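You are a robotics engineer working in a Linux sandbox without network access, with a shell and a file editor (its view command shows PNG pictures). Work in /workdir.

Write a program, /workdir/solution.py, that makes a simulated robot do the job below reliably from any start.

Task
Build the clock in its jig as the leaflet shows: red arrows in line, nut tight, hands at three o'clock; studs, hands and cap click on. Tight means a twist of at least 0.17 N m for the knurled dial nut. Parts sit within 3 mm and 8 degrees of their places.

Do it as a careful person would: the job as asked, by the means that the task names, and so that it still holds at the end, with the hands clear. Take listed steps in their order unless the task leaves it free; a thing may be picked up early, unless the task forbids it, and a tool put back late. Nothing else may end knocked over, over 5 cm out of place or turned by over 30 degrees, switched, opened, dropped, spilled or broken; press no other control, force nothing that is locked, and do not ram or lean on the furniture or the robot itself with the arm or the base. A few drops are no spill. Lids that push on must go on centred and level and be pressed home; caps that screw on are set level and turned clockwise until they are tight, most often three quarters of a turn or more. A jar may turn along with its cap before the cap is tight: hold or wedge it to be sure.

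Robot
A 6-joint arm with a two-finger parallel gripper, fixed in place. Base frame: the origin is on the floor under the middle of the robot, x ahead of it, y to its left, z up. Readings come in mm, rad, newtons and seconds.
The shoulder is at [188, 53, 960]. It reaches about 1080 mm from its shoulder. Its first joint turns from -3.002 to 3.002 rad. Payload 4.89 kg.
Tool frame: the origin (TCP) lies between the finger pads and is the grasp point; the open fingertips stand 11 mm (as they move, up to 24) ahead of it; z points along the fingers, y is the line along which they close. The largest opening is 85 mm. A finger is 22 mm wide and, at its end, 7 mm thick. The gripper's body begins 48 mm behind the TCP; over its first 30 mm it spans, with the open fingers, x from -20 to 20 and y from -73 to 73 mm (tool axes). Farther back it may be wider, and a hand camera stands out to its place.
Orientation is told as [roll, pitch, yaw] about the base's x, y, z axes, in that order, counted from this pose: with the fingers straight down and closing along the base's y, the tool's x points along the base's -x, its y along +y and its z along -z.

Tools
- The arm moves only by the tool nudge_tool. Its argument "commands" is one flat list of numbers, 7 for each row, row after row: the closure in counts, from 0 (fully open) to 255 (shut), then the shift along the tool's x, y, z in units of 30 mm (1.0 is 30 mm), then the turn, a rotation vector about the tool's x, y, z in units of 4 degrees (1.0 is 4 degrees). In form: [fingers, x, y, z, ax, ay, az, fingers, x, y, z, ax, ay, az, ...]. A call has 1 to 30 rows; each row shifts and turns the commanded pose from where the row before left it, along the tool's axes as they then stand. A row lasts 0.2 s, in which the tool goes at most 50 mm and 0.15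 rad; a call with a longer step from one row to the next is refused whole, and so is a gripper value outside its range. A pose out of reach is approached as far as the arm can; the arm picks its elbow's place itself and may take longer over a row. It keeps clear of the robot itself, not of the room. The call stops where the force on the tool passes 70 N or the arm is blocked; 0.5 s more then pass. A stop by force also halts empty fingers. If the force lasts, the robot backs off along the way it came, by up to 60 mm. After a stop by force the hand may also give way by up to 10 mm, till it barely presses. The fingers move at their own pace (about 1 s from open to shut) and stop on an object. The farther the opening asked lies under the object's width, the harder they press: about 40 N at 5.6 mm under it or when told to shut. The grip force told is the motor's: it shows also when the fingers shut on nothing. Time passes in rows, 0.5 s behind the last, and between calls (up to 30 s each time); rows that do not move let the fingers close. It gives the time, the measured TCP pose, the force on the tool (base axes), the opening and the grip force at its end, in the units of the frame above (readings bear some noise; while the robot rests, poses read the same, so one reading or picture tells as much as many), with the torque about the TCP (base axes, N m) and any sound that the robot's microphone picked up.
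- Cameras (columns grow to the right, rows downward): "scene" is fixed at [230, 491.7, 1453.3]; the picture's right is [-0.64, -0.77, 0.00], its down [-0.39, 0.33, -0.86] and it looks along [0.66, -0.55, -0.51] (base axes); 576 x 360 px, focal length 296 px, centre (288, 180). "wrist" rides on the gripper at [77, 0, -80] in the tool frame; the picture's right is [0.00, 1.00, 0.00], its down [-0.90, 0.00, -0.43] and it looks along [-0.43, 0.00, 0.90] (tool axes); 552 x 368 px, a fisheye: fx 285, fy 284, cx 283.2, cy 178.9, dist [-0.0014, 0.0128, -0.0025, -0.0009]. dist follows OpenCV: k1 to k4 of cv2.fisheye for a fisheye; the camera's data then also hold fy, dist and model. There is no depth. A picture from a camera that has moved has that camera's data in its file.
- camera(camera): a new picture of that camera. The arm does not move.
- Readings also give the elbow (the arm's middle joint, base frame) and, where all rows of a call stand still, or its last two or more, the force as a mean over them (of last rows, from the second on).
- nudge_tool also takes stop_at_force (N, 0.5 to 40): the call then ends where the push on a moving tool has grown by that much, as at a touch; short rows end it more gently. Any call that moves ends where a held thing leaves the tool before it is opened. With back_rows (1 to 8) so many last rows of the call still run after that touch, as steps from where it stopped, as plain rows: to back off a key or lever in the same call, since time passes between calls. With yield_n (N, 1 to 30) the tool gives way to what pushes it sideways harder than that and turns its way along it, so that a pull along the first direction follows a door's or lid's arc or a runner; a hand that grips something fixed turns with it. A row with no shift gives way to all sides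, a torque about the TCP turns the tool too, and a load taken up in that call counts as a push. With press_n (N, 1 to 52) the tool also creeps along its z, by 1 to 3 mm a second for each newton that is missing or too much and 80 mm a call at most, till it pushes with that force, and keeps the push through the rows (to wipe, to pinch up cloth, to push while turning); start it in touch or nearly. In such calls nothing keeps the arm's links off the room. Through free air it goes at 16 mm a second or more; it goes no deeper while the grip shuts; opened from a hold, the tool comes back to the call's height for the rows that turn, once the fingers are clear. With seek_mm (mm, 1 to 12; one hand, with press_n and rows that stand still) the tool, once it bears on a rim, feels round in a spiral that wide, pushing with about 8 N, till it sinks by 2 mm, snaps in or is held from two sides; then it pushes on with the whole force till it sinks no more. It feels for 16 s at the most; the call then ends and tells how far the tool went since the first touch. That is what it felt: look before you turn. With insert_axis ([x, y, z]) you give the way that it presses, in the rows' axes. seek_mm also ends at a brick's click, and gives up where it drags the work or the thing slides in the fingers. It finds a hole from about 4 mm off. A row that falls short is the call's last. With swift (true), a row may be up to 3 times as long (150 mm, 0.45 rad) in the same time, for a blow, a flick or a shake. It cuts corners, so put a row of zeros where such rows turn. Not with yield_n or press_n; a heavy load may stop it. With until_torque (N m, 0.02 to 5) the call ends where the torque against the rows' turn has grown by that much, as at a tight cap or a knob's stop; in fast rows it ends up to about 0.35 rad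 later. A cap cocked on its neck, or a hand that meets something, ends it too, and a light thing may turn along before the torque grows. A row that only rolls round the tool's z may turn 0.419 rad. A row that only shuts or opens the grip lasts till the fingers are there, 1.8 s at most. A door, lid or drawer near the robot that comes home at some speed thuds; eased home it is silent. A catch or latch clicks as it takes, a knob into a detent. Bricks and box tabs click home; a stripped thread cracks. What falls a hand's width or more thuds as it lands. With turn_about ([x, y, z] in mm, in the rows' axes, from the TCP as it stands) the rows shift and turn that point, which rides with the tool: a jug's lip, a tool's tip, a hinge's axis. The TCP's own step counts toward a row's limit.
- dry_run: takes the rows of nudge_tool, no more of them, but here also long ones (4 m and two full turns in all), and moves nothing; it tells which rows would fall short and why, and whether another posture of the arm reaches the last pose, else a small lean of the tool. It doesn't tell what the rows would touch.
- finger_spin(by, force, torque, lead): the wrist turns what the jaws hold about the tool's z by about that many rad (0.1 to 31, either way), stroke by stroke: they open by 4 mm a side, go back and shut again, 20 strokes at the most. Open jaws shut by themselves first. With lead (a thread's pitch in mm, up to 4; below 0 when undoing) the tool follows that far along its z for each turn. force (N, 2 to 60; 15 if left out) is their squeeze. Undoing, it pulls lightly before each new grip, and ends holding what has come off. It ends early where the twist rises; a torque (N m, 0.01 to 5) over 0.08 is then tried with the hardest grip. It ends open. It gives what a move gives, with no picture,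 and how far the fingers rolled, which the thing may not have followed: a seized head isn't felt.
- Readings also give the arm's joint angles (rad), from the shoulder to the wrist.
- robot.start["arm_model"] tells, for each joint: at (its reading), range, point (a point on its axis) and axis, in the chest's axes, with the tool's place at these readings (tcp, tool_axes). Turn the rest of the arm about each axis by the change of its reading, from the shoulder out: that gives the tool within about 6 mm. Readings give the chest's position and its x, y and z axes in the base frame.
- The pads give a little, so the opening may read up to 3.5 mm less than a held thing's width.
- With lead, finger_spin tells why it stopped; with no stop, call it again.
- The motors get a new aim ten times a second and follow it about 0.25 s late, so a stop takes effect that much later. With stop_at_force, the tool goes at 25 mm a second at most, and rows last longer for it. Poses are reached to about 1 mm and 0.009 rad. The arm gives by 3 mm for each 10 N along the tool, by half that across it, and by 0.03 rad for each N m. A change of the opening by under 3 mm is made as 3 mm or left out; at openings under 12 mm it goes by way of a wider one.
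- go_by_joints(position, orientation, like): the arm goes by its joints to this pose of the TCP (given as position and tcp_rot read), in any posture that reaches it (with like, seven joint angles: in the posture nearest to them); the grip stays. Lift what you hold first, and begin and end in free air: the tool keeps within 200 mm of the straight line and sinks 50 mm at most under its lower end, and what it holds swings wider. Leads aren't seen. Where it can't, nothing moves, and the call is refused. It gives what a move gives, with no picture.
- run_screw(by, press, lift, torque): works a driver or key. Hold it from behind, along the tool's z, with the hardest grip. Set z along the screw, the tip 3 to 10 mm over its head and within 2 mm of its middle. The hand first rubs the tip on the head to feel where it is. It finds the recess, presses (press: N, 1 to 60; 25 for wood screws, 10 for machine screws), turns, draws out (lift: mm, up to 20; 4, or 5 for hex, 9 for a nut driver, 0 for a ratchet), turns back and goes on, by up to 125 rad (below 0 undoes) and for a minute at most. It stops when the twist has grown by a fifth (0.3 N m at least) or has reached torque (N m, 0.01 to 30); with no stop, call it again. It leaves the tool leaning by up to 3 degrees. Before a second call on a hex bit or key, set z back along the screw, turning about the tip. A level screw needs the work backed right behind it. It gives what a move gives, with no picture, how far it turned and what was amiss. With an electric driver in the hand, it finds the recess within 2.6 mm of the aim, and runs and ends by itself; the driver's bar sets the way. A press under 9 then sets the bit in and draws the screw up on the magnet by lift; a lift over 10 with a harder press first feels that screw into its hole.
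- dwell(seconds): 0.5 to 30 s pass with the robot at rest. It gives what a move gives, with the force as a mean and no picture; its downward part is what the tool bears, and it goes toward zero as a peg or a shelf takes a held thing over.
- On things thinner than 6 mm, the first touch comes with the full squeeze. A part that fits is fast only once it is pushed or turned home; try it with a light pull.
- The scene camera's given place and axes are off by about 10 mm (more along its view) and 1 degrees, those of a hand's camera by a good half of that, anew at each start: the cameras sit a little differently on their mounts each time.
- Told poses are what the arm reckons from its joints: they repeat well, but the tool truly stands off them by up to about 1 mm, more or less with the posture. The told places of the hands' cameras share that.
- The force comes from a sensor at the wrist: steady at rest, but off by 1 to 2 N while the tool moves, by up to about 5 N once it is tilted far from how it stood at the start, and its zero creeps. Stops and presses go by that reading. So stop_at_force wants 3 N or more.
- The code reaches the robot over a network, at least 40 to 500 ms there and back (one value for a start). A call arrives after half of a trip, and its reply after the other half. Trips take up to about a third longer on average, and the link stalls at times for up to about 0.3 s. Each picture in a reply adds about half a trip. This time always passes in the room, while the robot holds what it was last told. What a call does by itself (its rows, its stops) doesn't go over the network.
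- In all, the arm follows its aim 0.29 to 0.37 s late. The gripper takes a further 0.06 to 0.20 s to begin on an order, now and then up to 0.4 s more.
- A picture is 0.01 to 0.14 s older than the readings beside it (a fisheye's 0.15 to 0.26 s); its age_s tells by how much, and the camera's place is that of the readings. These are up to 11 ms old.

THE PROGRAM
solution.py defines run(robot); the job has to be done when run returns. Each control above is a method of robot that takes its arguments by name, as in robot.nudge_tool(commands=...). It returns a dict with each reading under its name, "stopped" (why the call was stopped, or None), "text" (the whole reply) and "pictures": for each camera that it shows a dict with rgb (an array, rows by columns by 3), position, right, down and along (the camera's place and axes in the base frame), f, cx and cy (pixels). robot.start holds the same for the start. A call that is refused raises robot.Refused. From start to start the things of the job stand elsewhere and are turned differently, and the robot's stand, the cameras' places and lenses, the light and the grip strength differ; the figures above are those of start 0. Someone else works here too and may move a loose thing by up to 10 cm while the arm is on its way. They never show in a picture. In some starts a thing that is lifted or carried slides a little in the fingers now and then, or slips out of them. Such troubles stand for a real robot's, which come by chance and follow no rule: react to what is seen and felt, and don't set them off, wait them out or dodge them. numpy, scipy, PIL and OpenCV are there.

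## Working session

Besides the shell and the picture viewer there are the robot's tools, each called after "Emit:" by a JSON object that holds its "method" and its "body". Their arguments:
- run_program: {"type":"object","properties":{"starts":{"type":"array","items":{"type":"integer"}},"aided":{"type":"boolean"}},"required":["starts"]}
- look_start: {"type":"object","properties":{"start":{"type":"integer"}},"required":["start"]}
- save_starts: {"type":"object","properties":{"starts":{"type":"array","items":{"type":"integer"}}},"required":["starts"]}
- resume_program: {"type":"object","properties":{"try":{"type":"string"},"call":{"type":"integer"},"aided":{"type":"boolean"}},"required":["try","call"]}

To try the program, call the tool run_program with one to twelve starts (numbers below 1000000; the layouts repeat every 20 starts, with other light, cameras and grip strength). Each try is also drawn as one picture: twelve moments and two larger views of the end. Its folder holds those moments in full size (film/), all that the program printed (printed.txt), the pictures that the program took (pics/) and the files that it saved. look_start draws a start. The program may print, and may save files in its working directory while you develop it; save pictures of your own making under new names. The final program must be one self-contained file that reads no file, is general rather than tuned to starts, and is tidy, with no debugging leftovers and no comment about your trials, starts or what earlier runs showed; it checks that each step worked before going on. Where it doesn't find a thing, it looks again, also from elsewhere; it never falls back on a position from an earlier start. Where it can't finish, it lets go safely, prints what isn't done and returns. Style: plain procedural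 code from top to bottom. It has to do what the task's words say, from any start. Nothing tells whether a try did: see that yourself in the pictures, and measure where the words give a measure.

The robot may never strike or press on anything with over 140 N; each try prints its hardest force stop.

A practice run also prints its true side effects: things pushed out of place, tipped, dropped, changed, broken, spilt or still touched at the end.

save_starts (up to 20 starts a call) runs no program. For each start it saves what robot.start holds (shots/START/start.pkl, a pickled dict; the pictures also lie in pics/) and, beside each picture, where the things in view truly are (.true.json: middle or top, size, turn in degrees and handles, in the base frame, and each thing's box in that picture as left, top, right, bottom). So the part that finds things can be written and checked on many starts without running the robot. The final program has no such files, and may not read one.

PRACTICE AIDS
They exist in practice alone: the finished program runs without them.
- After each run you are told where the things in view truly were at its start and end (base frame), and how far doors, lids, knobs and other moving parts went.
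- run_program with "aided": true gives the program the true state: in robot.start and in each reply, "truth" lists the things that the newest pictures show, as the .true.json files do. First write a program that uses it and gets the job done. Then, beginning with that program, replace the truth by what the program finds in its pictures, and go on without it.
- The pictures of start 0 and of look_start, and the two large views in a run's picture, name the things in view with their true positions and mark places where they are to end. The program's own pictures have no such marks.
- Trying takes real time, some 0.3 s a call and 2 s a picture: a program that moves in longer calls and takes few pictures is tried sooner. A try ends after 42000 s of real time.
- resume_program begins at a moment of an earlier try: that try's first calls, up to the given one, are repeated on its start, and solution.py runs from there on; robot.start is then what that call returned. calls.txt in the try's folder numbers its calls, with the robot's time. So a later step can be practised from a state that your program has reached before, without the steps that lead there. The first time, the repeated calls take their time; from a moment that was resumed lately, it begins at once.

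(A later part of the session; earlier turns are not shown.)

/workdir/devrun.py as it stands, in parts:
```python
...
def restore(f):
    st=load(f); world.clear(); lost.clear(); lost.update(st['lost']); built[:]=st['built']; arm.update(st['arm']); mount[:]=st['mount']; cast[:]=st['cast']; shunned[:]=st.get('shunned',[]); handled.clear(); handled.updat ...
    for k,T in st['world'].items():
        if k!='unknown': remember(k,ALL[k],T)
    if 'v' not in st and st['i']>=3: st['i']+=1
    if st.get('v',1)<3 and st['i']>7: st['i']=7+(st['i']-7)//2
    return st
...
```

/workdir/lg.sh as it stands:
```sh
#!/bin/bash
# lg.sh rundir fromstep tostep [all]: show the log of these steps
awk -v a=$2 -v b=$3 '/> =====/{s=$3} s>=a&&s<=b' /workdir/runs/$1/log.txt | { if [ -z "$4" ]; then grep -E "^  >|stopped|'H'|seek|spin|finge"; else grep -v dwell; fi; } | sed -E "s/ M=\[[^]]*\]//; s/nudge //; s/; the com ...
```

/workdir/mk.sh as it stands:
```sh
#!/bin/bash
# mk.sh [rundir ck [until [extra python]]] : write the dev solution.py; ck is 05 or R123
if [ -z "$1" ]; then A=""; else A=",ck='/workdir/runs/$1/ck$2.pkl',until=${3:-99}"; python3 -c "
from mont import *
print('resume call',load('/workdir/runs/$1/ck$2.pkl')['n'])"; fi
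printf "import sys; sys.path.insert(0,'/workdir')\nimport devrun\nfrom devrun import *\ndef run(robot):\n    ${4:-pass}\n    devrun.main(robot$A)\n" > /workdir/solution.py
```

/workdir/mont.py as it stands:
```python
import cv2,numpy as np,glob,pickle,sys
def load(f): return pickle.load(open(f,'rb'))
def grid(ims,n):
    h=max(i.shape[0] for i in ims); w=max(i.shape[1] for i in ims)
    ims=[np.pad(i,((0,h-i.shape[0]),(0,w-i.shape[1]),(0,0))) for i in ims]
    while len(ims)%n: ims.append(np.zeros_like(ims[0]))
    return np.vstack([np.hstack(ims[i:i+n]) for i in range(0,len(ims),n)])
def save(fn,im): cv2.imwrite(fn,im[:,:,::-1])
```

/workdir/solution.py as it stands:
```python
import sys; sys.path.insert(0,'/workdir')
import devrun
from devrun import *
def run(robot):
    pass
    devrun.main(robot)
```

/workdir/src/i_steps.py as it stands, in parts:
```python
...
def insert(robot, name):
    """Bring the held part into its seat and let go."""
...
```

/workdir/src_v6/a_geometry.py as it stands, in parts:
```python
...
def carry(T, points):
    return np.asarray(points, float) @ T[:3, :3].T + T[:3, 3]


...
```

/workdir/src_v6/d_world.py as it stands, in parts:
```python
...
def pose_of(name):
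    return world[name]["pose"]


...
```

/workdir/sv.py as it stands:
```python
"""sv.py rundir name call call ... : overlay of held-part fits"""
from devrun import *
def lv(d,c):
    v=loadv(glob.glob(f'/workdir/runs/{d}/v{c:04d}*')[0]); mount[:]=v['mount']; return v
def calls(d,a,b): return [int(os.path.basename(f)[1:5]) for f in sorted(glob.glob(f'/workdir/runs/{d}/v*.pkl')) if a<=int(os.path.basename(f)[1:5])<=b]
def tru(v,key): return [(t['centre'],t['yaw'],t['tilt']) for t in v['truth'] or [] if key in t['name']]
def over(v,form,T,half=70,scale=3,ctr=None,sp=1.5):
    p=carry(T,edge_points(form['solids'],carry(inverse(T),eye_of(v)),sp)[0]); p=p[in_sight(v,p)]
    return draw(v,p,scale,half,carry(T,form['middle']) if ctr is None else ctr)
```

```bash
cd /workdir && ./lg.sh 040_start288 1 1 all | grep -v "recognise\|seen_in" | head -50; echo; ./lg.sh 040_start281 1 1 all | head -22; cat runs/031_start20[18]/printed.txt
```

```text
 > ===== 1 seat_part movement 959
 > best_grasp brass stud A room 3.1 cost 0.0 exact True tool [0. -8. -22.3]
#172 332.5 {'rows': 2} p=[623.0, -380.5, 802.0] F=[0.39, -0.53, -0.13] w=23.9/0.1 
#173 336.8 {'rows': 16} p=[648.5, -84.2, 809.8] F=[-0.09, -0.22, 0.06] w=23.9/0.1 
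 > sight_again brass stud A q=0.73 moved [0.26 0.3 -0.01] 0.1 -> [661.64 -89.33 754.94] [0.1 90. 157.7]
#176 339.9 {'rows': 1} p=[649.0, -83.7, 809.6] F=[-0.4, -0.5, 0.0] w=23.9/0.1 
#177 344.5 {saf: 5, 'rows': 18} p=[648.2, -83.6, 775.5] F=[0.3, 0.2, 0.0] w=23.9/0.0 
 > descend left 1.2
#178 346.4 {'rows': 2} p=[648.2, -83.6, 775.5] F=[0.12, 0.17, 0.22] w=14.0/34.4 
#179 348.3 {'rows': 5} p=[648.1, -83.6, 820.1] F=[-0.2, -0.6, -0.9] w=0.0/28.4 ['stopped in row 5: the held thing left the tool']
 > RECOVER 179
#181 352.7 {saf: 15, 'rows': 10} p=[648.0, -83.6, 871.0] F=[-0.3, -0.2, -0.9] w=0.0/28.1 
#182 355.4 {'rows': 2} p=[647.9, -83.5, 870.9] F=[-0.06, -0.28, -0.74] w=84.8/0.1 
#183 358.2 {'rows': 9} p=[661.7, -89.0, 894.2] F=[-0.33, -0.13, -0.08] w=84.8/0.1 
#186 364.9 {'rows': 20} p=[661.2, -89.1, 894.5] F=[0.12, 0.25, -0.05] w=84.8/0.0 
#189 371.5 {'rows': 8} p=[563.8, -155.5, 804.4] F=[-0.02, 0.31, 0.1] w=84.8/0.0 
#192 378.6 {'rows': 21} p=[583.8, -183.1, 804.0] F=[-0.15, 0.48, -0.23] w=84.8/0.1 
#195 385.1 {'rows': 18} p=[550.8, -192.4, 804.2] F=[0.33, 0.49, -0.04] w=84.8/0.0 
 > sits_right movement False [555.85 -129.72 739.14] [-0.1 0. -129.6]
 > best_grasp movement room 4.0 cost 0.0 exact True tool [0. 0.1 -39.6]
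#198 390.5 {'rows': 2} p=[550.8, -192.4, 804.2] F=[0.23, 0.63, -0.1] w=65.7/0.1 
#199 394.5 {'rows': 15} p=[556.5, -129.6, 802.5] F=[-0.66, 0.39, -0.25] w=65.7/0.0 
 > sight_again movement q=0.76 moved [0.69 -0.23 -0.13] 0.1 -> [556.53 -129.95 739.01] [0.1 -0. -129.6]
#202 397.4 {'rows': 1} p=[556.8, -129.8, 801.4] F=[-0.8, 0.2, -0.1] w=65.7/0.1 
#203 402.0 {saf: 5, 'rows': 18} p=[555.9, -130.0, 766.8] F=[-0.1, -0.1, 0.2] w=65.7/0.0 
 > descend left 0.3
#204 404.4 {'rows': 2} p=[555.8, -130.0, 766.9] F=[-0.4, -0.04, 0.36] w=56.0/34.7 
#205 406.4 {'rows': 5} p=[555.9, -129.9, 811.8] F=[0.0, 0.4, -0.9] w=56.0/34.6 
 > check_grip movement q=1 [-0.55 0.26 27.84] [180. -0.1 -90.]
#208 412.7 {'rows': 21} p=[637.6, -88.1, 811.3] F=[-0.7, 0.1, -0.4] w=42.0/1.2 ['stopped in row 11: the held thing left the tool']
 > RECOVER 208
#210 416.9 {saf: 15, 'rows': 10} p=[637.5, -88.0, 861.3] F=[-0.4, 0.2, -0.4] w=0.0/28.4 
#211 419.6 {'rows': 2} p=[637.5, -88.0, 861.2] F=[-0.39, 0.23, -0.28] w=84.8/0.0 
#212 421.8 {'rows': 6} p=[720.0, -33.6, 837.2] F=[0.16, 0.23, 0.23] w=84.8/0.1 
#215 428.6 {'rows': 20} p=[717.8, -66.4, 837.3] F=[-0.35, 0.0, -0.13] w=84.8/0.2 
 > track jig q=0.78 [709.18 -50.05 748.25] [0.1 0. -0.]
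 > look_at_seat movement none
#218 437.0 {'rows': 5} p=[638.3, -87.4, 893.7] F=[-0.81, 0.09, -0.06] w=84.8/0.0 
#221 443.8 {'rows': 20} p=[638.3, -87.2, 893.5] F=[-0.5, 0.12, -0.16] w=84.8/0.0 
#224 476.6 {'rows': 9} p=[570.1, -101.3, 840.9] F=[0.19, 0.31, 0.12] w=84.8/0.1 
#227 482.9 {'rows': 18} p=[579.5, -112.0, 839.9] F=[-0.51, 0.25, -0.25] w=84.8/0.1 
#230 489.2 {'rows': 18} p=[566.8, -117.0, 840.2] F=[0.12, -0.06, -0.54] w=84.8/0.2 
 > sits_right movement False [571.68 -112.1 739.53] [-0. 0.1 -53.3]
 > best_grasp movement room 4.0 cost 0.0 exact True tool [-0. 0.1 -53.3]
#233 503.3 {'rows': 2} p=[566.8, -117.0, 840.2] F=[0.09, 0.07, -0.3] w=64.8/0.1 
#234 506.7 {'rows': 12} p=[571.8, -112.2, 802.0] F=[-0.13, 0.05, 0.21] w=64.8/0.0 
 > sight_again movement q=0.60 moved [0.36 -0.35 -0.44] 0.1 -> [572.05 -112.45 739.09] [-0.1 -0. -53.3]
#237 513.1 {saf: 5, 'rows': 18} p=[571.7, -111.9, 766.0] F=[0.2, -0.1, 0.4] w=64.8/0.0 
 > descend left -0.6
#238 515.5 {'rows': 2} p=[571.7, -111.9, 766.1] F=[0.28, -0.03, 0.74] w=56.0/34.9 

 > ===== 1 seat_part movement 998
 > best_grasp brass stud A room 1.5 cost 2.7 exact False tool [0. -0. 63.5]
#172 398.4 {'rows': 2} p=[539.9, -58.7, 802.7] F=[-0.01, -0.52, 0.4] w=22.3/0.1 
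#173 401.2 {'rows': 8} p=[700.5, -106.5, 809.2] F=[-0.01, -0.65, 0.18] w=22.3/0.1 
 > sight_again brass stud A q=0.74 moved [0.08 0.02 -0.03] 0.1 -> [705.88 -96.68 755.59] [-179.8 90. 78.6]
#176 408.4 {saf: 5, 'rows': 18} p=[700.4, -106.7, 775.0] F=[-0.3, -1.0, 0.5] w=22.3/0.1 
 > descend left 0.9
#177 410.4 {'rows': 2} p=[700.4, -106.7, 775.2] F=[-0.54, -0.74, 0.52] w=13.7/34.4 
#178 412.5 {'rows': 5} p=[700.4, -106.5, 820.9] F=[-0.3, -1.0, -0.3] w=13.7/33.7 
#179 417.4 {'rows': 18} p=[503.9, -274.2, 794.1] F=[-0.62, -0.64, 0.11] w=13.7/33.7 
#180 421.8 {saf: 5, 'rows': 15} p=[504.5, -274.5, 765.9] F=[-0.5, -0.5, 0.8] w=13.7/33.4 ["stopped in row 15: FORCE"]
 > descend left 1.3
#181 423.6 {'rows': 2} p=[504.5, -274.5, 765.9] F=[-0.24, -0.41, 0.57] w=20.4/0.1 
#182 425.7 {'rows': 5} p=[504.5, -274.4, 806.3] F=[-0.2, -0.5, -0.3] w=20.4/0.1 
#183 428.3 {'rows': 2} p=[504.5, -274.3, 806.2] F=[-0.35, -0.6, -0.26] w=85.2/0.1 
#184 433.5 {'rows': 20} p=[515.2, -260.5, 803.2] F=[-0.42, -0.52, 0.4] w=85.2/0.1 
#187 440.7 {'rows': 18} p=[528.3, -291.4, 803.1] F=[-0.42, -0.54, 0.41] w=85.2/0.1 
#190 447.8 {'rows': 18} p=[494.7, -293.4, 802.9] F=[-0.43, -0.37, 0.34] w=85.2/0.1 
 > recognise brass stud A q=0.69 [512.42 -282.23 747.06] [0. 90. 136.1]
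 > park brass stud A
 > best_grasp hanger room 4.0 cost 0.4 exact True tool [0.3 -1. 0.6]
#193 456.4 {'rows': 2} p=[494.6, -293.5, 802.9] F=[-0.09, -0.52, 0.23] w=33.6/0.0 
calls 747 wall 1199
calls 789 wall 1390
```

```bash
cd /workdir && ./mk.sh "" "" "" "devrun.random_drops(robot,3)" && cat solution.py; rm -rf runs/02[0-9]_start*/pics runs/03[0-6]_start*/pics
```

```text
import sys; sys.path.insert(0,'/workdir')
import devrun
from devrun import *
def run(robot):
    devrun.random_drops(robot,3)
    devrun.main(robot)
```

Emit:
{"method": "run_program", "body": {"starts": [300,301,302,303,305,306,307,308,312,319], "aided": true}}

```text
start 300: the program ran to its end; ended at 2342 s after 960 calls; force stops 0; side effects: none; picture: runs/041_start300/film.png
truly, at the start (base frame, mm): clock movement middle [561.0, -322.0, 768.0], turned -19.0 degrees; clock hanger middle [564.0, -187.0, 745.0], turned 133.0 degrees; poured dial middle [635.0, 55.0, 771.0], turned -40.0 degrees; knurled dial nut middle [658.0, -465.0, 744.0], turned 8.0 degrees; twelve stud middle [716.0, -192.0, 755.0], turned -138.0 degrees; hour stud middle [838.0, -597.0, 747.0], turned 72.0 degrees; hour stud middle [615.0, -433.0, 747.0], turned 71.0 degrees; hour stud middle [662.0, -592.0, 747.0], turned 128.0 degrees; short hour hand middle [779.0, -451.0, 759.0], turned -95.0 degrees; long minute hand middle [782.0, -528.0, 759.0], turned -95.0 degrees; centre cap middle [697.0, -324.0, 745.0], turned -40.0 degrees
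truly, at the end (base frame, mm): poured dial middle [710.0, -199.0, 771.0], turned -90.0 degrees; knurled dial nut middle [711.0, -199.0, 778.0], turned 79.0 degrees; twelve stud middle [780.0, -200.0, 777.0], turned 113.0 degrees; hour stud middle [640.0, -198.0, 777.0], turned 168.0 degrees; hour stud middle [711.0, -129.0, 777.0], turned 60.0 degrees; hour stud middle [710.0, -269.0, 777.0], turned 88.0 degrees; short hour hand middle [710.0, -218.0, 789.0], turned -90.0 degrees; long minute hand middle [737.0, -200.0, 796.0], turned -90.0 degrees; centre cap middle [711.0, -199.0, 805.0], turned -20.0 degrees; clock leaflet middle [956.0, -299.0, 873.0], turned -89.0 degrees; dial rest middle [635.0, 55.0, 754.0], turned -65.0 degrees; clock parts board middle [769.0, -457.0, 753.0], turned -95.0 degrees
drops: ['nut', 'brass stud A', 'hour hand']
nut: dropped for practice
brass stud A: dropped for practice
hour hand: dropped for practice
calls 960 wall 2405

start 301: the program ran to its end; ended at 1797 s after 856 calls; force stops 0; side effects: none; picture: runs/041_start301/film.png
truly, at the start (base frame, mm): clock movement middle [760.0, -594.0, 768.0], turned -70.0 degrees; clock hanger middle [541.0, -78.0, 745.0], turned -89.0 degrees; poured dial middle [607.0, 122.0, 771.0], turned -35.0 degrees; knurled dial nut middle [485.0, -372.0, 744.0], turned -44.0 degrees; twelve stud middle [596.0, -408.0, 747.0], turned -139.0 degrees; hour stud middle [705.0, -100.0, 755.0], turned -102.0 degrees; hour stud middle [805.0, -453.0, 747.0], turned 22.0 degrees; hour stud middle [575.0, -354.0, 747.0], turned 137.0 degrees; short hour hand middle [711.0, -385.0, 759.0], turned -89.0 degrees; long minute hand middle [721.0, -461.0, 759.0],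 turned -89.0 degrees; centre cap middle [795.0, -331.0, 745.0], turned -49.0 degrees
truly, at the end (base frame, mm): poured dial middle [661.0, -101.0, 771.0], turned -90.0 degrees; knurled dial nut middle [660.0, -101.0, 778.0], turned -26.0 degrees; twelve stud middle [731.0, -100.0, 777.0], turned -117.0 degrees; hour stud middle [591.0, -101.0, 777.0], turned 76.0 degrees; hour stud middle [661.0, -171.0, 777.0], turned -121.0 degrees; hour stud middle [661.0, -31.0, 777.0], turned 48.0 degrees; short hour hand middle [660.0, -119.0, 789.0], turned -90.0 degrees; long minute hand middle [687.0, -100.0, 796.0], turned -90.0 degrees; centre cap middle [660.0, -101.0, 805.0], turned -53.0 degrees; dial rest middle [607.0, 122.0, 754.0], turned -60.0 degrees; clock leaflet middle [976.0, -102.0, 873.0], turned -86.0 degrees; clock parts board middle [701.0, -392.0, 753.0], turned -89.0 degrees
drops: ['minute hand', 'movement', 'white stud']
movement: the arm was stopped (stopped in row 5: the held thing left the tool; the commanded pose is now the measured one)
movement: dropped for practice
nut: the arm was stopped (stopped in row 4: the held thing left the tool; the commanded pose is now the measured one)
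white stud: dropped for practice
minute hand: dropped for practice
calls 856 wall 1963

start 302: the program ran to its end; ended at 2617 s after 1079 calls; force stops 0; side effects: none; picture: runs/041_start302/film.png
truly, at the start (base frame, mm): clock movement middle [415.0, -221.0, 768.0], turned 162.0 degrees; clock hanger middle [454.0, -463.0, 745.0], turned 25.0 degrees; poured dial middle [514.0, 147.0, 771.0], turned -78.0 degrees; twelve stud middle [610.0, -237.0, 755.0], turned -26.0 degrees; hour stud middle [546.0, -452.0, 755.0], turned 38.0 degrees; hour stud middle [623.0, -282.0, 747.0], turned 150.0 degrees; hour stud middle [687.0, -450.0, 747.0], turned 38.0 degrees; short hour hand middle [598.0, -447.0, 759.0], turned -90.0 degrees; long minute hand middle [607.0, -523.0, 759.0], turned -90.0 degrees; centre cap middle [455.0, -366.0, 745.0], turned 20.0 degrees; dial rest middle [514.0, 147.0, 754.0], turned -103.0 degrees
truly, at the end (base frame, mm): poured dial middle [561.0, -150.0, 771.0], turned -92.0 degrees; knurled dial nut middle [561.0, -150.0, 778.0], turned 19.0 degrees; twelve stud middle [631.0, -152.0, 777.0], turned -59.0 degrees; hour stud middle [491.0, -148.0, 777.0], turned -119.0 degrees; hour stud middle [563.0, -80.0, 777.0], turned 61.0 degrees; hour stud middle [559.0, -220.0, 777.0], turned -109.0 degrees; short hour hand middle [560.0, -169.0, 789.0], turned -92.0 degrees; long minute hand middle [587.0, -151.0, 796.0], turned -92.0 degrees; centre cap middle [561.0, -150.0, 805.0], turned 1.0 degrees; clock leaflet middle [814.0, -132.0, 873.0], turned -93.0 degrees; dial rest middle [514.0, 147.0, 754.0], turned -103.0 degrees; clock parts board middle [588.0, -453.0, 753.0], turned -90.0 degrees
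drops: ['hanger', 'movement', 'nut']
movement: dropped for practice
hanger: dropped for practice
hanger: the hanger is no longer where it was
nut: dropped for practice
calls 1079 wall 3250

start 303: the program ran to its end; ended at 2069 s after 851 calls; force stops 0; side effects: none; picture: runs/041_start303/film.png
truly, at the start (base frame, mm): clock movement middle [611.0, -612.0, 768.0], turned 122.0 degrees; clock hanger middle [846.0, -298.0, 745.0], turned -26.0 degrees; poured dial middle [750.0, 60.0, 771.0], turned -30.0 degrees; knurled dial nut middle [647.0, -378.0, 744.0], turned -80.0 degrees; twelve stud middle [823.0, -370.0, 747.0], turned 134.0 degrees; hour stud middle [601.0, -166.0, 747.0], turned -52.0 degrees; hour stud middle [691.0, -640.0, 747.0], turned -17.0 degrees; hour stud middle [644.0, -473.0, 747.0], turned -130.0 degrees; short hour hand middle [815.0, -507.0, 759.0], turned -81.0 degrees; long minute hand middle [835.0, -581.0, 759.0], turned -81.0 degrees; centre cap middle [579.0, -376.0, 746.0], turned 46.0 degrees
truly, at the end (base frame, mm): poured dial middle [711.0, -201.0, 771.0], turned -89.0 degrees; knurled dial nut middle [711.0, -200.0, 778.0], turned -62.0 degrees; twelve stud middle [781.0, -200.0, 777.0], turned 58.0 degrees; hour stud middle [712.0, -271.0, 777.0], turned -11.0 degrees; hour stud middle [710.0, -131.0, 777.0], turned 19.0 degrees; hour stud middle [641.0, -201.0, 777.0], turned -167.0 degrees; short hour hand middle [711.0, -219.0, 789.0], turned -89.0 degrees; long minute hand middle [737.0, -200.0, 796.0], turned -89.0 degrees; centre cap middle [711.0, -200.0, 805.0], turned 66.0 degrees; dial rest middle [750.0, 60.0, 754.0], turned -55.0 degrees; clock leaflet middle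 [1026.0, -296.0, 873.0], turned -86.0 degrees; clock parts board middle [806.0, -514.0, 753.0], turned -81.0 degrees
drops: ['brass stud A', 'hanger', 'movement']
movement: dropped for practice
hanger: dropped for practice
brass stud A: dropped for practice
calls 851 wall 2152

start 305: the program ran to its end; ended at 1874 s after 796 calls; force stops 0; side effects: none; picture: runs/041_start305/film.png
truly, at the start (base frame, mm): clock movement middle [767.0, -68.0, 768.0], turned 96.0 degrees; clock hanger middle [467.0, -304.0, 749.0], turned -166.0 degrees; poured dial middle [483.0, 153.0, 771.0], turned -52.0 degrees; knurled dial nut middle [447.0, -321.0, 744.0], turned 38.0 degrees; twelve stud middle [620.0, -492.0, 747.0], turned 85.0 degrees; hour stud middle [649.0, 73.0, 747.0], turned 43.0 degrees; hour stud middle [726.0, -468.0, 747.0], turned -159.0 degrees; hour stud middle [471.0, -411.0, 747.0], turned -159.0 degrees; short hour hand middle [626.0, -315.0, 759.0], turned -119.0 degrees; long minute hand middle [596.0, -386.0, 759.0], turned -119.0 degrees; centre cap middle [418.0, -70.0, 745.0], turned -95.0 degrees; dial rest middle [483.0, 153.0, 754.0], turned -77.0 degrees; clock leaflet middle [912.0, -40.0, 873.0], turned -91.0 degrees
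truly, at the end (base frame, mm): poured dial middle [610.0, -50.0, 771.0], turned -90.0 degrees; knurled dial nut middle [610.0, -50.0, 778.0], turned 67.0 degrees; twelve stud middle [680.0, -50.0, 777.0], turned -70.0 degrees; hour stud middle [540.0, -51.0, 777.0], turned -16.0 degrees; hour stud middle [611.0, -120.0, 777.0], turned -120.0 degrees; hour stud middle [610.0, 20.0, 777.0], turned 50.0 degrees; short hour hand middle [609.0, -69.0, 789.0], turned -93.0 degrees; long minute hand middle [637.0, -50.0, 796.0], turned -90.0 degrees; centre cap middle [610.0, -50.0, 805.0], turned -68.0 degrees; dial rest middle [483.0, 153.0, 754.0], turned -77.0 degrees; clock leaflet middle [912.0, -40.0, 873.0], turned -91.0 degrees; clock parts board middle [614.0, -315.0, 753.0], turned -119.0 degrees
drops: ['brass stud B', 'hour hand', 'minute hand']
brass stud B: dropped for practice
hour hand: dropped for practice
minute hand: dropped for practice
calls 796 wall 2133

start 306: the program ran to its end; ended at 2369 s after 1054 calls; force stops 0; side effects: clock stud3 on the floor; picture: runs/041_start306/film.png
truly, at the start (base frame, mm): clock movement middle [796.0, -300.0, 768.0], turned -67.0 degrees; clock hanger middle [839.0, -387.0, 753.0], turned -174.0 degrees; poured dial middle [685.0, 58.0, 771.0], turned -81.0 degrees; knurled dial nut middle [603.0, -209.0, 744.0], turned -109.0 degrees; hour stud middle [836.0, -172.0, 755.0], turned 147.0 degrees; hour stud middle [733.0, -311.0, 747.0], turned 127.0 degrees; short hour hand middle [799.0, -452.0, 759.0], turned -91.0 degrees; centre cap middle [632.0, -314.0, 746.0], turned -31.0 degrees; clock parts board middle [789.0, -458.0, 753.0], turned -91.0 degrees
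truly, at the end (base frame, mm): poured dial middle [760.0, -149.0, 771.0], turned -91.0 degrees; short hour hand middle [793.0, -456.0, 759.0], turned -89.0 degrees; long minute hand middle [802.0, -533.0, 759.0], turned -89.0 degrees; centre cap middle [632.0, -314.0, 746.0], turned -31.0 degrees; clock parts board middle [783.0, -463.0, 753.0], turned -89.0 degrees; clock leaflet middle [1019.0, -277.0, 873.0], turned -95.0 degrees
drops: ['hanger', 'brass stud C', 'brass stud A']
movement: the arm was stopped (stopped in row 6: the held thing left the tool; the commanded pose is now the measured one)
hanger: dropped for practice
brass stud A: dropped for practice
brass stud C: dropped for practice
FAILED: the brass stud C is not to be seen
calls 1054 wall 2441

start 307: the program ran to its end; ended at 2279 s after 1033 calls; force stops 0; side effects: none; picture: runs/041_start307/film.png
truly, at the start (base frame, mm): clock movement middle [654.0, -523.0, 768.0], turned 28.0 degrees; clock hanger middle [699.0, -126.0, 760.0], turned 7.0 degrees; poured dial middle [716.0, 87.0, 771.0], turned -84.0 degrees; knurled dial nut middle [653.0, -328.0, 744.0], turned -168.0 degrees; twelve stud middle [722.0, -354.0, 747.0], turned 148.0 degrees; hour stud middle [793.0, -216.0, 755.0], turned -122.0 degrees; hour stud middle [658.0, -211.0, 755.0], turned 123.0 degrees; hour stud middle [676.0, -318.0, 747.0], turned 127.0 degrees; short hour hand middle [803.0, -505.0, 759.0], turned -74.0 degrees; long minute hand middle [832.0, -577.0, 759.0], turned -74.0 degrees; centre cap middle [516.0, -531.0, 745.0], turned 12.0 degrees
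truly, at the end (base frame, mm): poured dial middle [711.0, -201.0, 771.0], turned -92.0 degrees; knurled dial nut middle [711.0, -200.0, 778.0], turned 150.0 degrees; twelve stud middle [781.0, -203.0, 777.0], turned -101.0 degrees; hour stud middle [708.0, -271.0, 777.0], turned -53.0 degrees; hour stud middle [641.0, -198.0, 777.0], turned -156.0 degrees; hour stud middle [713.0, -131.0, 777.0], turned 96.0 degrees; short hour hand middle [710.0, -219.0, 789.0], turned -93.0 degrees; long minute hand middle [737.0, -201.0, 796.0], turned -92.0 degrees; centre cap middle [711.0, -200.0, 805.0], turned -125.0 degrees; clock leaflet middle [1014.0, -323.0, 873.0], turned -84.0 degrees; dial rest middle [715.0, 87.0, 754.0], turned -109.0 degrees; clock parts board middle [795.0, -514.0, 753.0], turned -74.0 degrees
drops: ['cap', 'hour hand', 'minute hand']
movement: the arm was stopped as it rose (stopped in row 5: the held thing left the tool; the commanded pose is now the measured one)
brass stud C: the arm was stopped (stopped in row 16: the held thing left the tool; the commanded pose is now the measured one)
hour hand: dropped for practice
minute hand: dropped for practice
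cap: dropped for practice
calls 1033 wall 2428

start 308: the program ran to its end; ended at 2500 s after 1102 calls; force stops 0; side effects: none; picture: runs/041_start308/film.png
truly, at the start (base frame, mm): clock movement middle [557.0, -129.0, 768.0], turned 141.0 degrees; clock hanger middle [619.0, -400.0, 745.0], turned -24.0 degrees; poured dial middle [704.0, 254.0, 771.0], turned -40.0 degrees; knurled dial nut middle [576.0, -291.0, 744.0], turned 99.0 degrees; twelve stud middle [673.0, -316.0, 747.0], turned -133.0 degrees; hour stud middle [516.0, -242.0, 747.0], turned -174.0 degrees; hour stud middle [659.0, -88.0, 755.0], turned 157.0 degrees; hour stud middle [594.0, -309.0, 747.0], turned -42.0 degrees; short hour hand middle [820.0, -363.0, 759.0], turned -106.0 degrees; long minute hand middle [808.0, -439.0, 759.0], turned -106.0 degrees; centre cap middle [748.0, -188.0, 746.0], turned -178.0 degrees
truly, at the end (base frame, mm): poured dial middle [709.0, -49.0, 771.0], turned -90.0 degrees; knurled dial nut middle [710.0, -50.0, 778.0], turned 122.0 degrees; twelve stud middle [779.0, -49.0, 777.0], turned -82.0 degrees; hour stud middle [709.0, 21.0, 777.0], turned 59.0 degrees; hour stud middle [710.0, -119.0, 777.0], turned -56.0 degrees; hour stud middle [639.0, -50.0, 777.0], turned -114.0 degrees; short hour hand middle [710.0, -68.0, 789.0], turned -89.0 degrees; long minute hand middle [736.0, -49.0, 796.0], turned -90.0 degrees; centre cap middle [710.0, -50.0, 805.0], turned 126.0 degrees; clock leaflet middle [996.0, -9.0, 873.0], turned -89.0 degrees; dial rest middle [703.0, 254.0, 754.0], turned -65.0 degrees; clock parts board middle [809.0, -367.0, 753.0], turned -106.0 degrees
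drops: ['hour hand', 'minute hand', 'cap']
hour hand: dropped for practice
minute hand: dropped for practice
cap: dropped for practice
calls 1102 wall 3059

start 312: the program ran to its end; ended at 3235 s after 1808 calls; force stops 0; side effects: clock stud0 is still touched; picture: runs/041_start312/film.png
truly, at the start (base frame, mm): clock movement middle [663.0, -535.0, 768.0], turned -92.0 degrees; clock hanger middle [585.0, -325.0, 745.0], turned 115.0 degrees; poured dial middle [654.0, 18.0, 771.0], turned -37.0 degrees; knurled dial nut middle [529.0, -394.0, 744.0], turned -27.0 degrees; twelve stud middle [658.0, -253.0, 755.0], turned 102.0 degrees; hour stud middle [862.0, -231.0, 747.0], turned -121.0 degrees; hour stud middle [608.0, -453.0, 747.0], turned 131.0 degrees; hour stud middle [849.0, -281.0, 747.0], turned 170.0 degrees; short hour hand middle [839.0, -410.0, 759.0], turned -83.0 degrees; long minute hand middle [857.0, -484.0, 759.0], turned -83.0 degrees; centre cap middle [726.0, -381.0, 745.0], turned 147.0 degrees
truly, at the end (base frame, mm): clock movement middle [710.0, -200.0, 776.0], turned -90.0 degrees; poured dial middle [710.0, -199.0, 771.0], turned -93.0 degrees; knurled dial nut middle [710.0, -200.0, 778.0], turned -12.0 degrees; twelve stud middle [780.0, -191.0, 796.0], turned -135.0 degrees; hour stud middle [849.0, -281.0, 747.0], turned 170.0 degrees; clock parts board middle [830.0, -417.0, 753.0], turned -83.0 degrees; clock leaflet middle [1029.0, -176.0, 873.0], turned -93.0 degrees; dial rest middle [654.0, 18.0, 754.0], turned -62.0 degrees
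drops: ['movement', 'minute hand', 'brass stud A']
movement: dropped for practice
white stud: the white stud does not go into its place
white stud: the white stud does not go into its place
white stud: the white stud does not go into its place
white stud: the white stud does not go into its place
white stud: the white stud does not go into its place
white stud: the white stud does not go into its place
white stud: the white stud does not sit well in the fingers
white stud: the white stud does not go into its place
FAILED: the white stud keeps failing
calls 1808 wall 3686

start 319: the program ran to its end; ended at 1699 s after 811 calls; force stops 0; side effects: none; picture: runs/041_start319/film.png
truly, at the start (base frame, mm): clock movement middle [472.0, -210.0, 768.0], turned 174.0 degrees; clock hanger middle [468.0, -560.0, 745.0], turned 109.0 degrees; poured dial middle [561.0, 2.0, 771.0], turned -36.0 degrees; knurled dial nut middle [514.0, -416.0, 744.0], turned -160.0 degrees; twelve stud middle [759.0, -343.0, 747.0], turned -86.0 degrees; hour stud middle [800.0, -151.0, 747.0], turned -31.0 degrees; hour stud middle [568.0, -350.0, 747.0], turned -176.0 degrees; hour stud middle [704.0, -355.0, 747.0], turned -31.0 degrees; short hour hand middle [667.0, -494.0, 759.0], turned -100.0 degrees; long minute hand middle [662.0, -571.0, 759.0], turned -100.0 degrees; centre cap middle [511.0, -328.0, 746.0], turned 31.0 degrees
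truly, at the end (base frame, mm): poured dial middle [610.0, -200.0, 771.0], turned -92.0 degrees; knurled dial nut middle [610.0, -200.0, 778.0], turned -158.0 degrees; twelve stud middle [680.0, -202.0, 777.0], turned 123.0 degrees; hour stud middle [608.0, -270.0, 777.0], turned -176.0 degrees; hour stud middle [612.0, -130.0, 777.0], turned 49.0 degrees; hour stud middle [540.0, -198.0, 777.0], turned -161.0 degrees; short hour hand middle [610.0, -219.0, 789.0], turned -92.0 degrees; long minute hand middle [637.0, -201.0, 796.0], turned -92.0 degrees; centre cap middle [610.0, -200.0, 805.0], turned 40.0 degrees; dial rest middle [561.0, 2.0, 754.0], turned -61.0 degrees; clock leaflet middle [925.0, -302.0, 873.0], turned -93.0 degrees; clock parts board middle [656.0, -499.0, 753.0], turned -100.0 degrees
drops: ['hanger', 'movement', 'white stud']
movement: dropped for practice
hanger: dropped for practice
white stud: dropped for practice
calls 811 wall 1909
```

```bash
cd /workdir && ./lg.sh 041_start312 7 7 all | grep -v "seen_in" | head -75 | cut -c1-190
```

```text
 > ===== 7 click_on white stud 977
 > sits_right white stud False [640.13 -386.49 747.72] [0. 90. 149.3]
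 > best_grasp white stud room 4.0 cost 1.0 exact True tool [0. -14. -30.7]
#387 967.6 {'rows': 2} p=[724.3, -185.9, 834.8] F=[-0.59, 0.18, 1.1] w=23.5/0.0 
#388 972.7 {'rows': 20} p=[626.8, -378.6, 803.1] F=[0.78, -0.6, 1.25] w=23.5/0.1 
 > sight_again white stud q=0.82 moved [0.34 -0.31 0.03] 0.1 -> [640.47 -386.8 747.75] [-0. 89.9 149.3]
#391 978.9 {saf: 5, 'rows': 18} p=[626.7, -378.7, 767.6] F=[0.2, -0.1, 1.3] w=23.5/0.1 
 > descend left -0.2
#392 980.8 {'rows': 2} p=[626.7, -378.7, 767.6] F=[0.28, -0.18, 1.18] w=13.6/40.2 
#393 982.7 {'rows': 5} p=[626.3, -378.4, 812.2] F=[0.4, 0.2, 0.6] w=13.6/39.5 
 > check_grip white stud q=1 [-10.27 -0.24 23.13] [180. -76. -0.]
#396 991.7 {'rows': 30} p=[789.3, -179.6, 818.0] F=[0.0, 1.8, 1.7] w=13.6/40.0 
#397 992.8 {'rows': 1} p=[789.4, -179.7, 818.2] F=[0.04, 1.85, 1.46] w=13.6/39.6 
 > check_grip white stud q=2 [-10.18 -0.17 23.13] [-180. -76. 0.]
 > track movement q=0.62 [709.19 -199.98 767.76] [-0.1 0.2 2.9]
#400 996.2 {'rows': 2} p=[789.2, -178.5, 802.1] F=[-0.4, 2.1, 1.2] w=13.6/39.9 
 > check_grip white stud q=3 [-10.17 -0.14 23.12] [-180. -76. 0.]
 > track movement q=0.63 [708.82 -200.07 767.72] [-0.1 0.2 2.7]
#403 999.2 {'rows': 1} p=[789.6, -178.7, 799.6] F=[-0.2, 2.1, 0.8] w=13.6/39.2 
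 > check_grip white stud q=4 [-10.19 -0.13 23.11] [-180. -76. 0.]
 > track movement q=0.66 [709.28 -199.92 767.64] [-0.1 0.2 2.3]
#406 1002.3 {'rows': 1} p=[789.5, -179.6, 798.6] F=[0.0, 2.4, 0.7] w=13.6/40.1 
 > check_grip white stud q=5 [-10.21 -0.13 23.11] [-180. -76. 0.]
 > track movement q=0.66 [709. -199.8 767.71] [-0.1 0.2 3.3]
 > hover err [0.09 -1.56 0.23] 0.4 tool [0. 76. 60.]
#409 1006.6 {saf: 5, 'rows': 11} p=[789.6, -179.3, 794.9] F=[0.2, 1.9, 2.1] w=13.6/39.7 ["stopped in row 8: FORCE"]
#410 1008.4 {saf: 5, 'rows': 7} p=[789.6, -179.2, 794.9] F=[-0.3, 2.2, 2.2] w=13.6/39.8 ["stopped in row 5: FORCE"]
 > descend left 6.4
#411 1009.5 {'rows': 1} p=[789.7, -179.4, 798.4] F=[0.1, 2.5, 0.2] w=13.6/39.4 
#412 1010.6 {'rows': 1} p=[788.4, -179.6, 797.9] F=[0.2, 2.1, 0.6] w=13.6/39.5 
#413 1012.7 {saf: 5, 'rows': 10} p=[788.4, -179.5, 795.1] F=[0.1, 2.7, 2.0] w=13.6/40.2 ["stopped in row 7: FORCE"]
#414 1014.3 {saf: 5, 'rows': 7} p=[788.4, -179.5, 795.1] F=[-0.1, 2.6, 1.8] w=13.6/39.8 ["stopped in row 4: FORCE"]
 > descend left 6.6
#415 1015.5 {'rows': 1} p=[788.3, -179.5, 797.9] F=[-0.2, 1.7, 0.9] w=13.6/39.4 
#416 1016.6 {'rows': 1} p=[789.0, -177.4, 798.0] F=[-0.1, 2.0, 0.5] w=13.6/40.2 
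#417 1018.9 {saf: 5, 'rows': 10} p=[789.4, -177.3, 794.9] F=[-0.2, 1.9, 1.6] w=13.6/39.8 ["stopped in row 7: FORCE"]
#418 1020.4 {saf: 5, 'rows': 7} p=[789.4, -177.2, 794.9] F=[0.0, 1.9, 1.4] w=13.6/39.7 ["stopped in row 4: FORCE"]
 > descend left 6.4
#419 1021.6 {'rows': 1} p=[789.1, -177.2, 798.2] F=[0.2, 1.9, -0.2] w=13.6/39.9 
#420 1022.7 {'rows': 1} p=[788.3, -178.4, 798.1] F=[-0.3, 2.8, 0.0] w=13.6/39.5 
#421 1024.8 {saf: 5, 'rows': 10} p=[788.2, -178.4, 795.3] F=[-0.3, 2.2, 1.5] w=13.6/39.3 ["stopped in row 7: FORCE"]
#422 1026.5 {saf: 5, 'rows': 7} p=[788.2, -178.4, 795.3] F=[-0.1, 2.2, 1.6] w=13.6/40.0 ["stopped in row 4: FORCE"]
 > descend left 6.8
#423 1027.6 {'rows': 1} p=[788.2, -178.6, 798.1] F=[-0.4, 3.0, 0.1] w=13.6/39.8 
#424 1028.7 {'rows': 1} p=[790.3, -177.9, 797.9] F=[0.1, 2.4, -0.4] w=13.6/39.5 
#425 1030.9 {saf: 5, 'rows': 10} p=[790.3, -178.1, 794.9] F=[-0.2, 2.1, 1.0] w=13.6/39.5 ["stopped in row 7: FORCE"]
#426 1032.5 {saf: 5, 'rows': 7} p=[790.3, -178.0, 794.9] F=[0.3, 2.0, 1.8] w=13.6/39.9 ["stopped in row 4: FORCE"]
 > descend left 6.4
#427 1033.6 {'rows': 1} p=[790.5, -178.1, 798.1] F=[-0.2, 1.8, 0.7] w=13.6/40.0 
#428 1034.8 {'rows': 1} p=[787.3, -180.6, 797.9] F=[0.5, 2.7, 0.7] w=13.6/39.9 
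#429 1037.0 {saf: 5, 'rows': 10} p=[787.4, -180.3, 795.2] F=[0.0, 2.2, 1.8] w=13.6/39.5 ["stopped in row 8: FORCE"]
#430 1038.6 {saf: 5, 'rows': 7} p=[787.4, -180.2, 795.2] F=[0.3, 2.2, 1.6] w=13.6/39.4 ["stopped in row 4: FORCE"]
 > descend left 6.7
#431 1039.7 {'rows': 1} p=[787.3, -180.5, 798.1] F=[-0.2, 2.2, -0.3] w=13.6/39.7 
#432 1040.8 {'rows': 1} p=[790.1, -175.8, 798.1] F=[-0.3, 2.1, 0.7] w=13.6/39.6 
#433 1043.2 {saf: 5, 'rows': 10} p=[790.7, -175.5, 794.9] F=[0.7, 2.3, 0.3] w=13.6/40.0 ["stopped in row 8: FORCE"]
#434 1044.7 {saf: 5, 'rows': 7} p=[790.7, -175.4, 794.9] F=[0.2, 2.2, 0.8] w=13.6/39.4 ["stopped in row 4: FORCE"]
 > descend left 6.4
#435 1045.8 {'rows': 1} p=[790.5, -175.5, 798.0] F=[0.0, 2.5, 0.4] w=13.6/39.7 
#436 1047.0 {'rows': 1} p=[787.5, -179.3, 797.8] F=[-0.2, 3.2, 0.9] w=13.6/39.9 
#437 1049.3 {saf: 5, 'rows': 10} p=[787.8, -179.0, 795.2] F=[0.4, 2.1, 1.5] w=13.6/40.0 ["stopped in row 8: FORCE"]
#438 1050.8 {saf: 5, 'rows': 7} p=[787.7, -179.0, 795.2] F=[0.5, 2.2, 2.1] w=13.6/39.7 ["stopped in row 4: FORCE"]
 > descend left 6.7
#439 1051.9 {'rows': 1} p=[787.8, -179.0, 798.3] F=[0.0, 2.5, 1.2] w=13.6/40.4 
#440 1053.0 {'rows': 1} p=[789.5, -177.8, 798.3] F=[-0.8, 2.5, 0.8] w=13.6/39.9 
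#441 1055.1 {saf: 5, 'rows': 10} p=[789.5, -177.9, 795.0] F=[-0.2, 2.0, 1.9] w=13.6/40.2 ["stopped in row 7: FORCE"]
#442 1056.8 {saf: 5, 'rows': 7} p=[789.5, -177.9, 795.0] F=[-0.1, 1.9, 1.9] w=13.6/39.8 ["stopped in row 4: FORCE"]
 > descend left 6.5
#443 1057.9 {'rows': 1} p=[789.5, -177.5, 798.2] F=[-0.5, 2.0, 0.7] w=13.6/39.8 
#444 1059.0 {'rows': 1} p=[790.1, -179.7, 798.1] F=[-0.1, 3.7, 0.7] w=13.6/39.9 
#445 1061.4 {saf: 5, 'rows': 10} p=[790.1, -179.5, 795.1] F=[0.2, 2.5, 1.0] w=13.6/40.0 ["stopped in row 8: FORCE"]
#446 1063.0 {saf: 5, 'rows': 7} p=[790.1, -179.5, 795.1] F=[0.2, 2.6, 1.0] w=13.6/39.9 ["stopped in row 4: FORCE"]
 > descend left 6.6
#447 1064.2 {'rows': 1} p=[790.0, -179.8, 798.0] F=[-0.6, 2.3, -0.3] w=13.6/40.2 
#448 1065.4 {'rows': 1} p=[787.5, -176.4, 798.0] F=[-0.4, 2.3, 0.6] w=13.6/40.1 
```

```bash
cd /workdir && grep -E "=====|track|look_at_seat|sits_right|RECOVER" runs/041_start312/log.txt | awk '/===== 4/{p=1} p' | head -40 | cut -c1-120; grep -A12 RECOVER runs/041_start312/log.txt | grep track | head; cat > /tmp/v1.py <<'EOF'
import sys; sys.path.insert(0,'/workdir')
from sv import *
d='041_start312'; restore(f'/workdir/runs/{d}/ck07.pkl'); T=pose_of('dial'); print(pp(T))
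cs=calls(d,355,410); print(cs); ims=[]
for c in cs:
    v=lv(d,c); print(c,tru(v,'poured'))
for c in [cs[i] for i in (-7,-6,-4,-1)]:
    v=lv(d,c); ims.append(over(v,DIAL,T,110,2.5,ctr=carry(T,(45,0,6)),sp=3))
save(grid(ims,2),'/workdir/m1.png')
EOF
cat mont.py | head -20; python3 /tmp/v1.py
```

```text
  > ===== 4 seat_part dial 562
  > sits_right dial False [654.24  17.58 767.77] [-0.1  0.2 53.1]
  > track jig q=0.52 [ 709.8  -199.69  748.71] [-0. -0. -0.]
  > track jig q=0.50 [ 709.65 -199.75  748.72] [-0. -0. -0.]
  > track jig q=0.50 [ 709.47 -199.73  748.86] [-0. -0. -0.]
  > track jig q=0.49 [ 709.51 -199.73  748.95] [-0. -0. -0.]
  > track jig q=0.68 [ 709.58 -199.84  749.01] [-0. -0. -0.]
  > track movement q=0.57 [ 708.86 -200.36  748.  ] [ 0.2  0.4 -0. ]
  > look_at_seat dial [ 708.98 -200.18  767.73] [-0.   0.3  1.8]
  > sits_right dial True [ 708.98 -200.18  767.73] [-0.   0.3  1.8]
  > ===== 5 seat_part nut 651
  > sits_right nut False [ 528.27 -393.95  740.19] [ 0.1  0.1 90. ]
  > track movement q=0.83 [ 709.32 -200.06  767.76] [-0.   0.3  1.8]
  > track movement q=0.85 [ 709.03 -200.04  767.84] [-0.   0.2  1.8]
  > track movement q=0.86 [ 709.18 -200.19  767.93] [-0.   0.2  1.8]
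  > track movement q=0.74 [ 709.05 -200.03  767.85] [-0.1  0.2  1.8]
  > look_at_seat nut [ 709.14 -200.63  780.43] [-4.8  0.6 -0. ]
  > sits_right nut True [ 709.14 -200.63  780.43] [-4.8  0.6 -0. ]
  > ===== 6 tighten_nut nut 707
  > track movement q=0.81 [ 709.09 -200.06  767.55] [-0.   0.2  1.7]
  > track movement q=0.60 [ 709.78 -199.54  767.55] [-0.1  0.2  1.8]
  > look_at_seat nut [ 709.81 -200.23  773.83] [-4.1 -0.9  0. ]
  > ===== 7 click_on white stud 977
  > sits_right white stud False [ 640.13 -386.49  747.72] [  0.   90.  149.3]
  > track movement q=0.62 [ 709.19 -199.98  767.76] [-0.1  0.2  2.9]
  > track movement q=0.63 [ 708.82 -200.07  767.72] [-0.1  0.2  2.7]
  > track movement q=0.66 [ 709.28 -199.92  767.64] [-0.1  0.2  2.3]
  > track movement q=0.66 [ 709.   -199.8   767.71] [-0.1  0.2  3.3]
  > track movement q=0.62 [ 709.44 -199.65  767.59] [-0.1  0.2  3. ]
  > track movement q=0.65 [ 708.98 -199.76  767.82] [-0.1  0.2  2.5]
  > track movement q=0.65 [ 709.11 -199.9   767.76] [-0.1  0.2  2.3]
  > track movement q=0.61 [ 709.26 -199.82  767.61] [-0.1  0.2  2.9]
  > track movement q=0.64 [ 709.05 -199.84  767.83] [-0.1  0.2  2.9]
  > track movement q=0.66 [ 709.16 -199.69  767.85] [-0.1  0.2  2.3]
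  > track movement q=0.66 [ 709.1  -199.62  767.75] [-0.1  0.2  3.2]
  > RECOVER 558
  > track movement q=0.67 [ 709.71 -199.55  767.54] [-0.1  0.1  3. ]
  > sits_right white stud False [ 643.02 -361.48  747.74] [ -0.   89.9 150. ]
  > track movement q=0.60 [ 709.18 -199.82  767.76] [-0.1  0.1  3. ]
  > track movement q=0.64 [ 708.96 -199.95  767.77] [-0.1  0.1  3.4]
  > track jig q=0.73 [ 709.49 -199.77  748.71] [-0. -0. -0.]
import cv2,numpy as np,glob,pickle,sys
def load(f): return pickle.load(open(f,'rb'))
def grid(ims,n):
    h=max(i.shape[0] for i in ims); w=max(i.shape[1] for i in ims)
    ims=[np.pad(i,((0,h-i.shape[0]),(0,w-i.shape[1]),(0,0))) for i in ims]
    while len(ims)%n: ims.append(np.zeros_like(ims[0]))
    return np.vstack([np.hstack(ims[i:i+n]) for i in range(0,len(ims),n)])
def save(fn,im): cv2.imwrite(fn,im[:,:,::-1])
[ 709.78 -199.54  767.55] [-0.1  0.2  1.8]
[356, 359, 363, 383, 386, 390, 395, 399, 402, 405, 408]
356 [([709.0, -200.0, 771.0], -88.0, 0)]
359 [([709.0, -200.0, 771.0], -88.0, 0)]
363 [([709.0, -200.0, 771.0], -88.0, 0)]
383 [([710.0, -199.0, 771.0], -92.0, 0)]
386 [([710.0, -199.0, 771.0], -92.0, 0)]
390 [([710.0, -199.0, 771.0], -92.0, 0)]
395 [([710.0, -199.0, 771.0], -92.0, 0)]
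399 [([710.0, -199.0, 771.0], -92.0, 0)]
402 [([710.0, -199.0, 771.0], -92.0, 0)]
405 [([710.0, -199.0, 771.0], -92.0, 0)]
408 [([710.0, -199.0, 771.0], -92.0, 0)]Traceback (most recent call last):
  File "/tmp/v1.py", line 9, in <module>
    save(grid(ims,2),'/workdir/m1.png')
    ~~~~^^^^^^^^^^^^^^^^^^^^^^^^^^^^^^^
  File "/workdir/mont.py", line 8, in save
    def save(fn,im): cv2.imwrite(fn,im[:,:,::-1])
                                    ~~^^^^^^^^^^
TypeError: string indices must be integers, not 'tuple'
```

```bash
cd /workdir && sed -i "s#save(grid(ims,2),'/workdir/m1.png')#save('/workdir/m1.png',grid(ims,2))#; s/(-7,-6,-4,-1)/(3,4,7,10)/" /tmp/v1.py && python3 /tmp/v1.py >/dev/null
```

```text
(no output)
```

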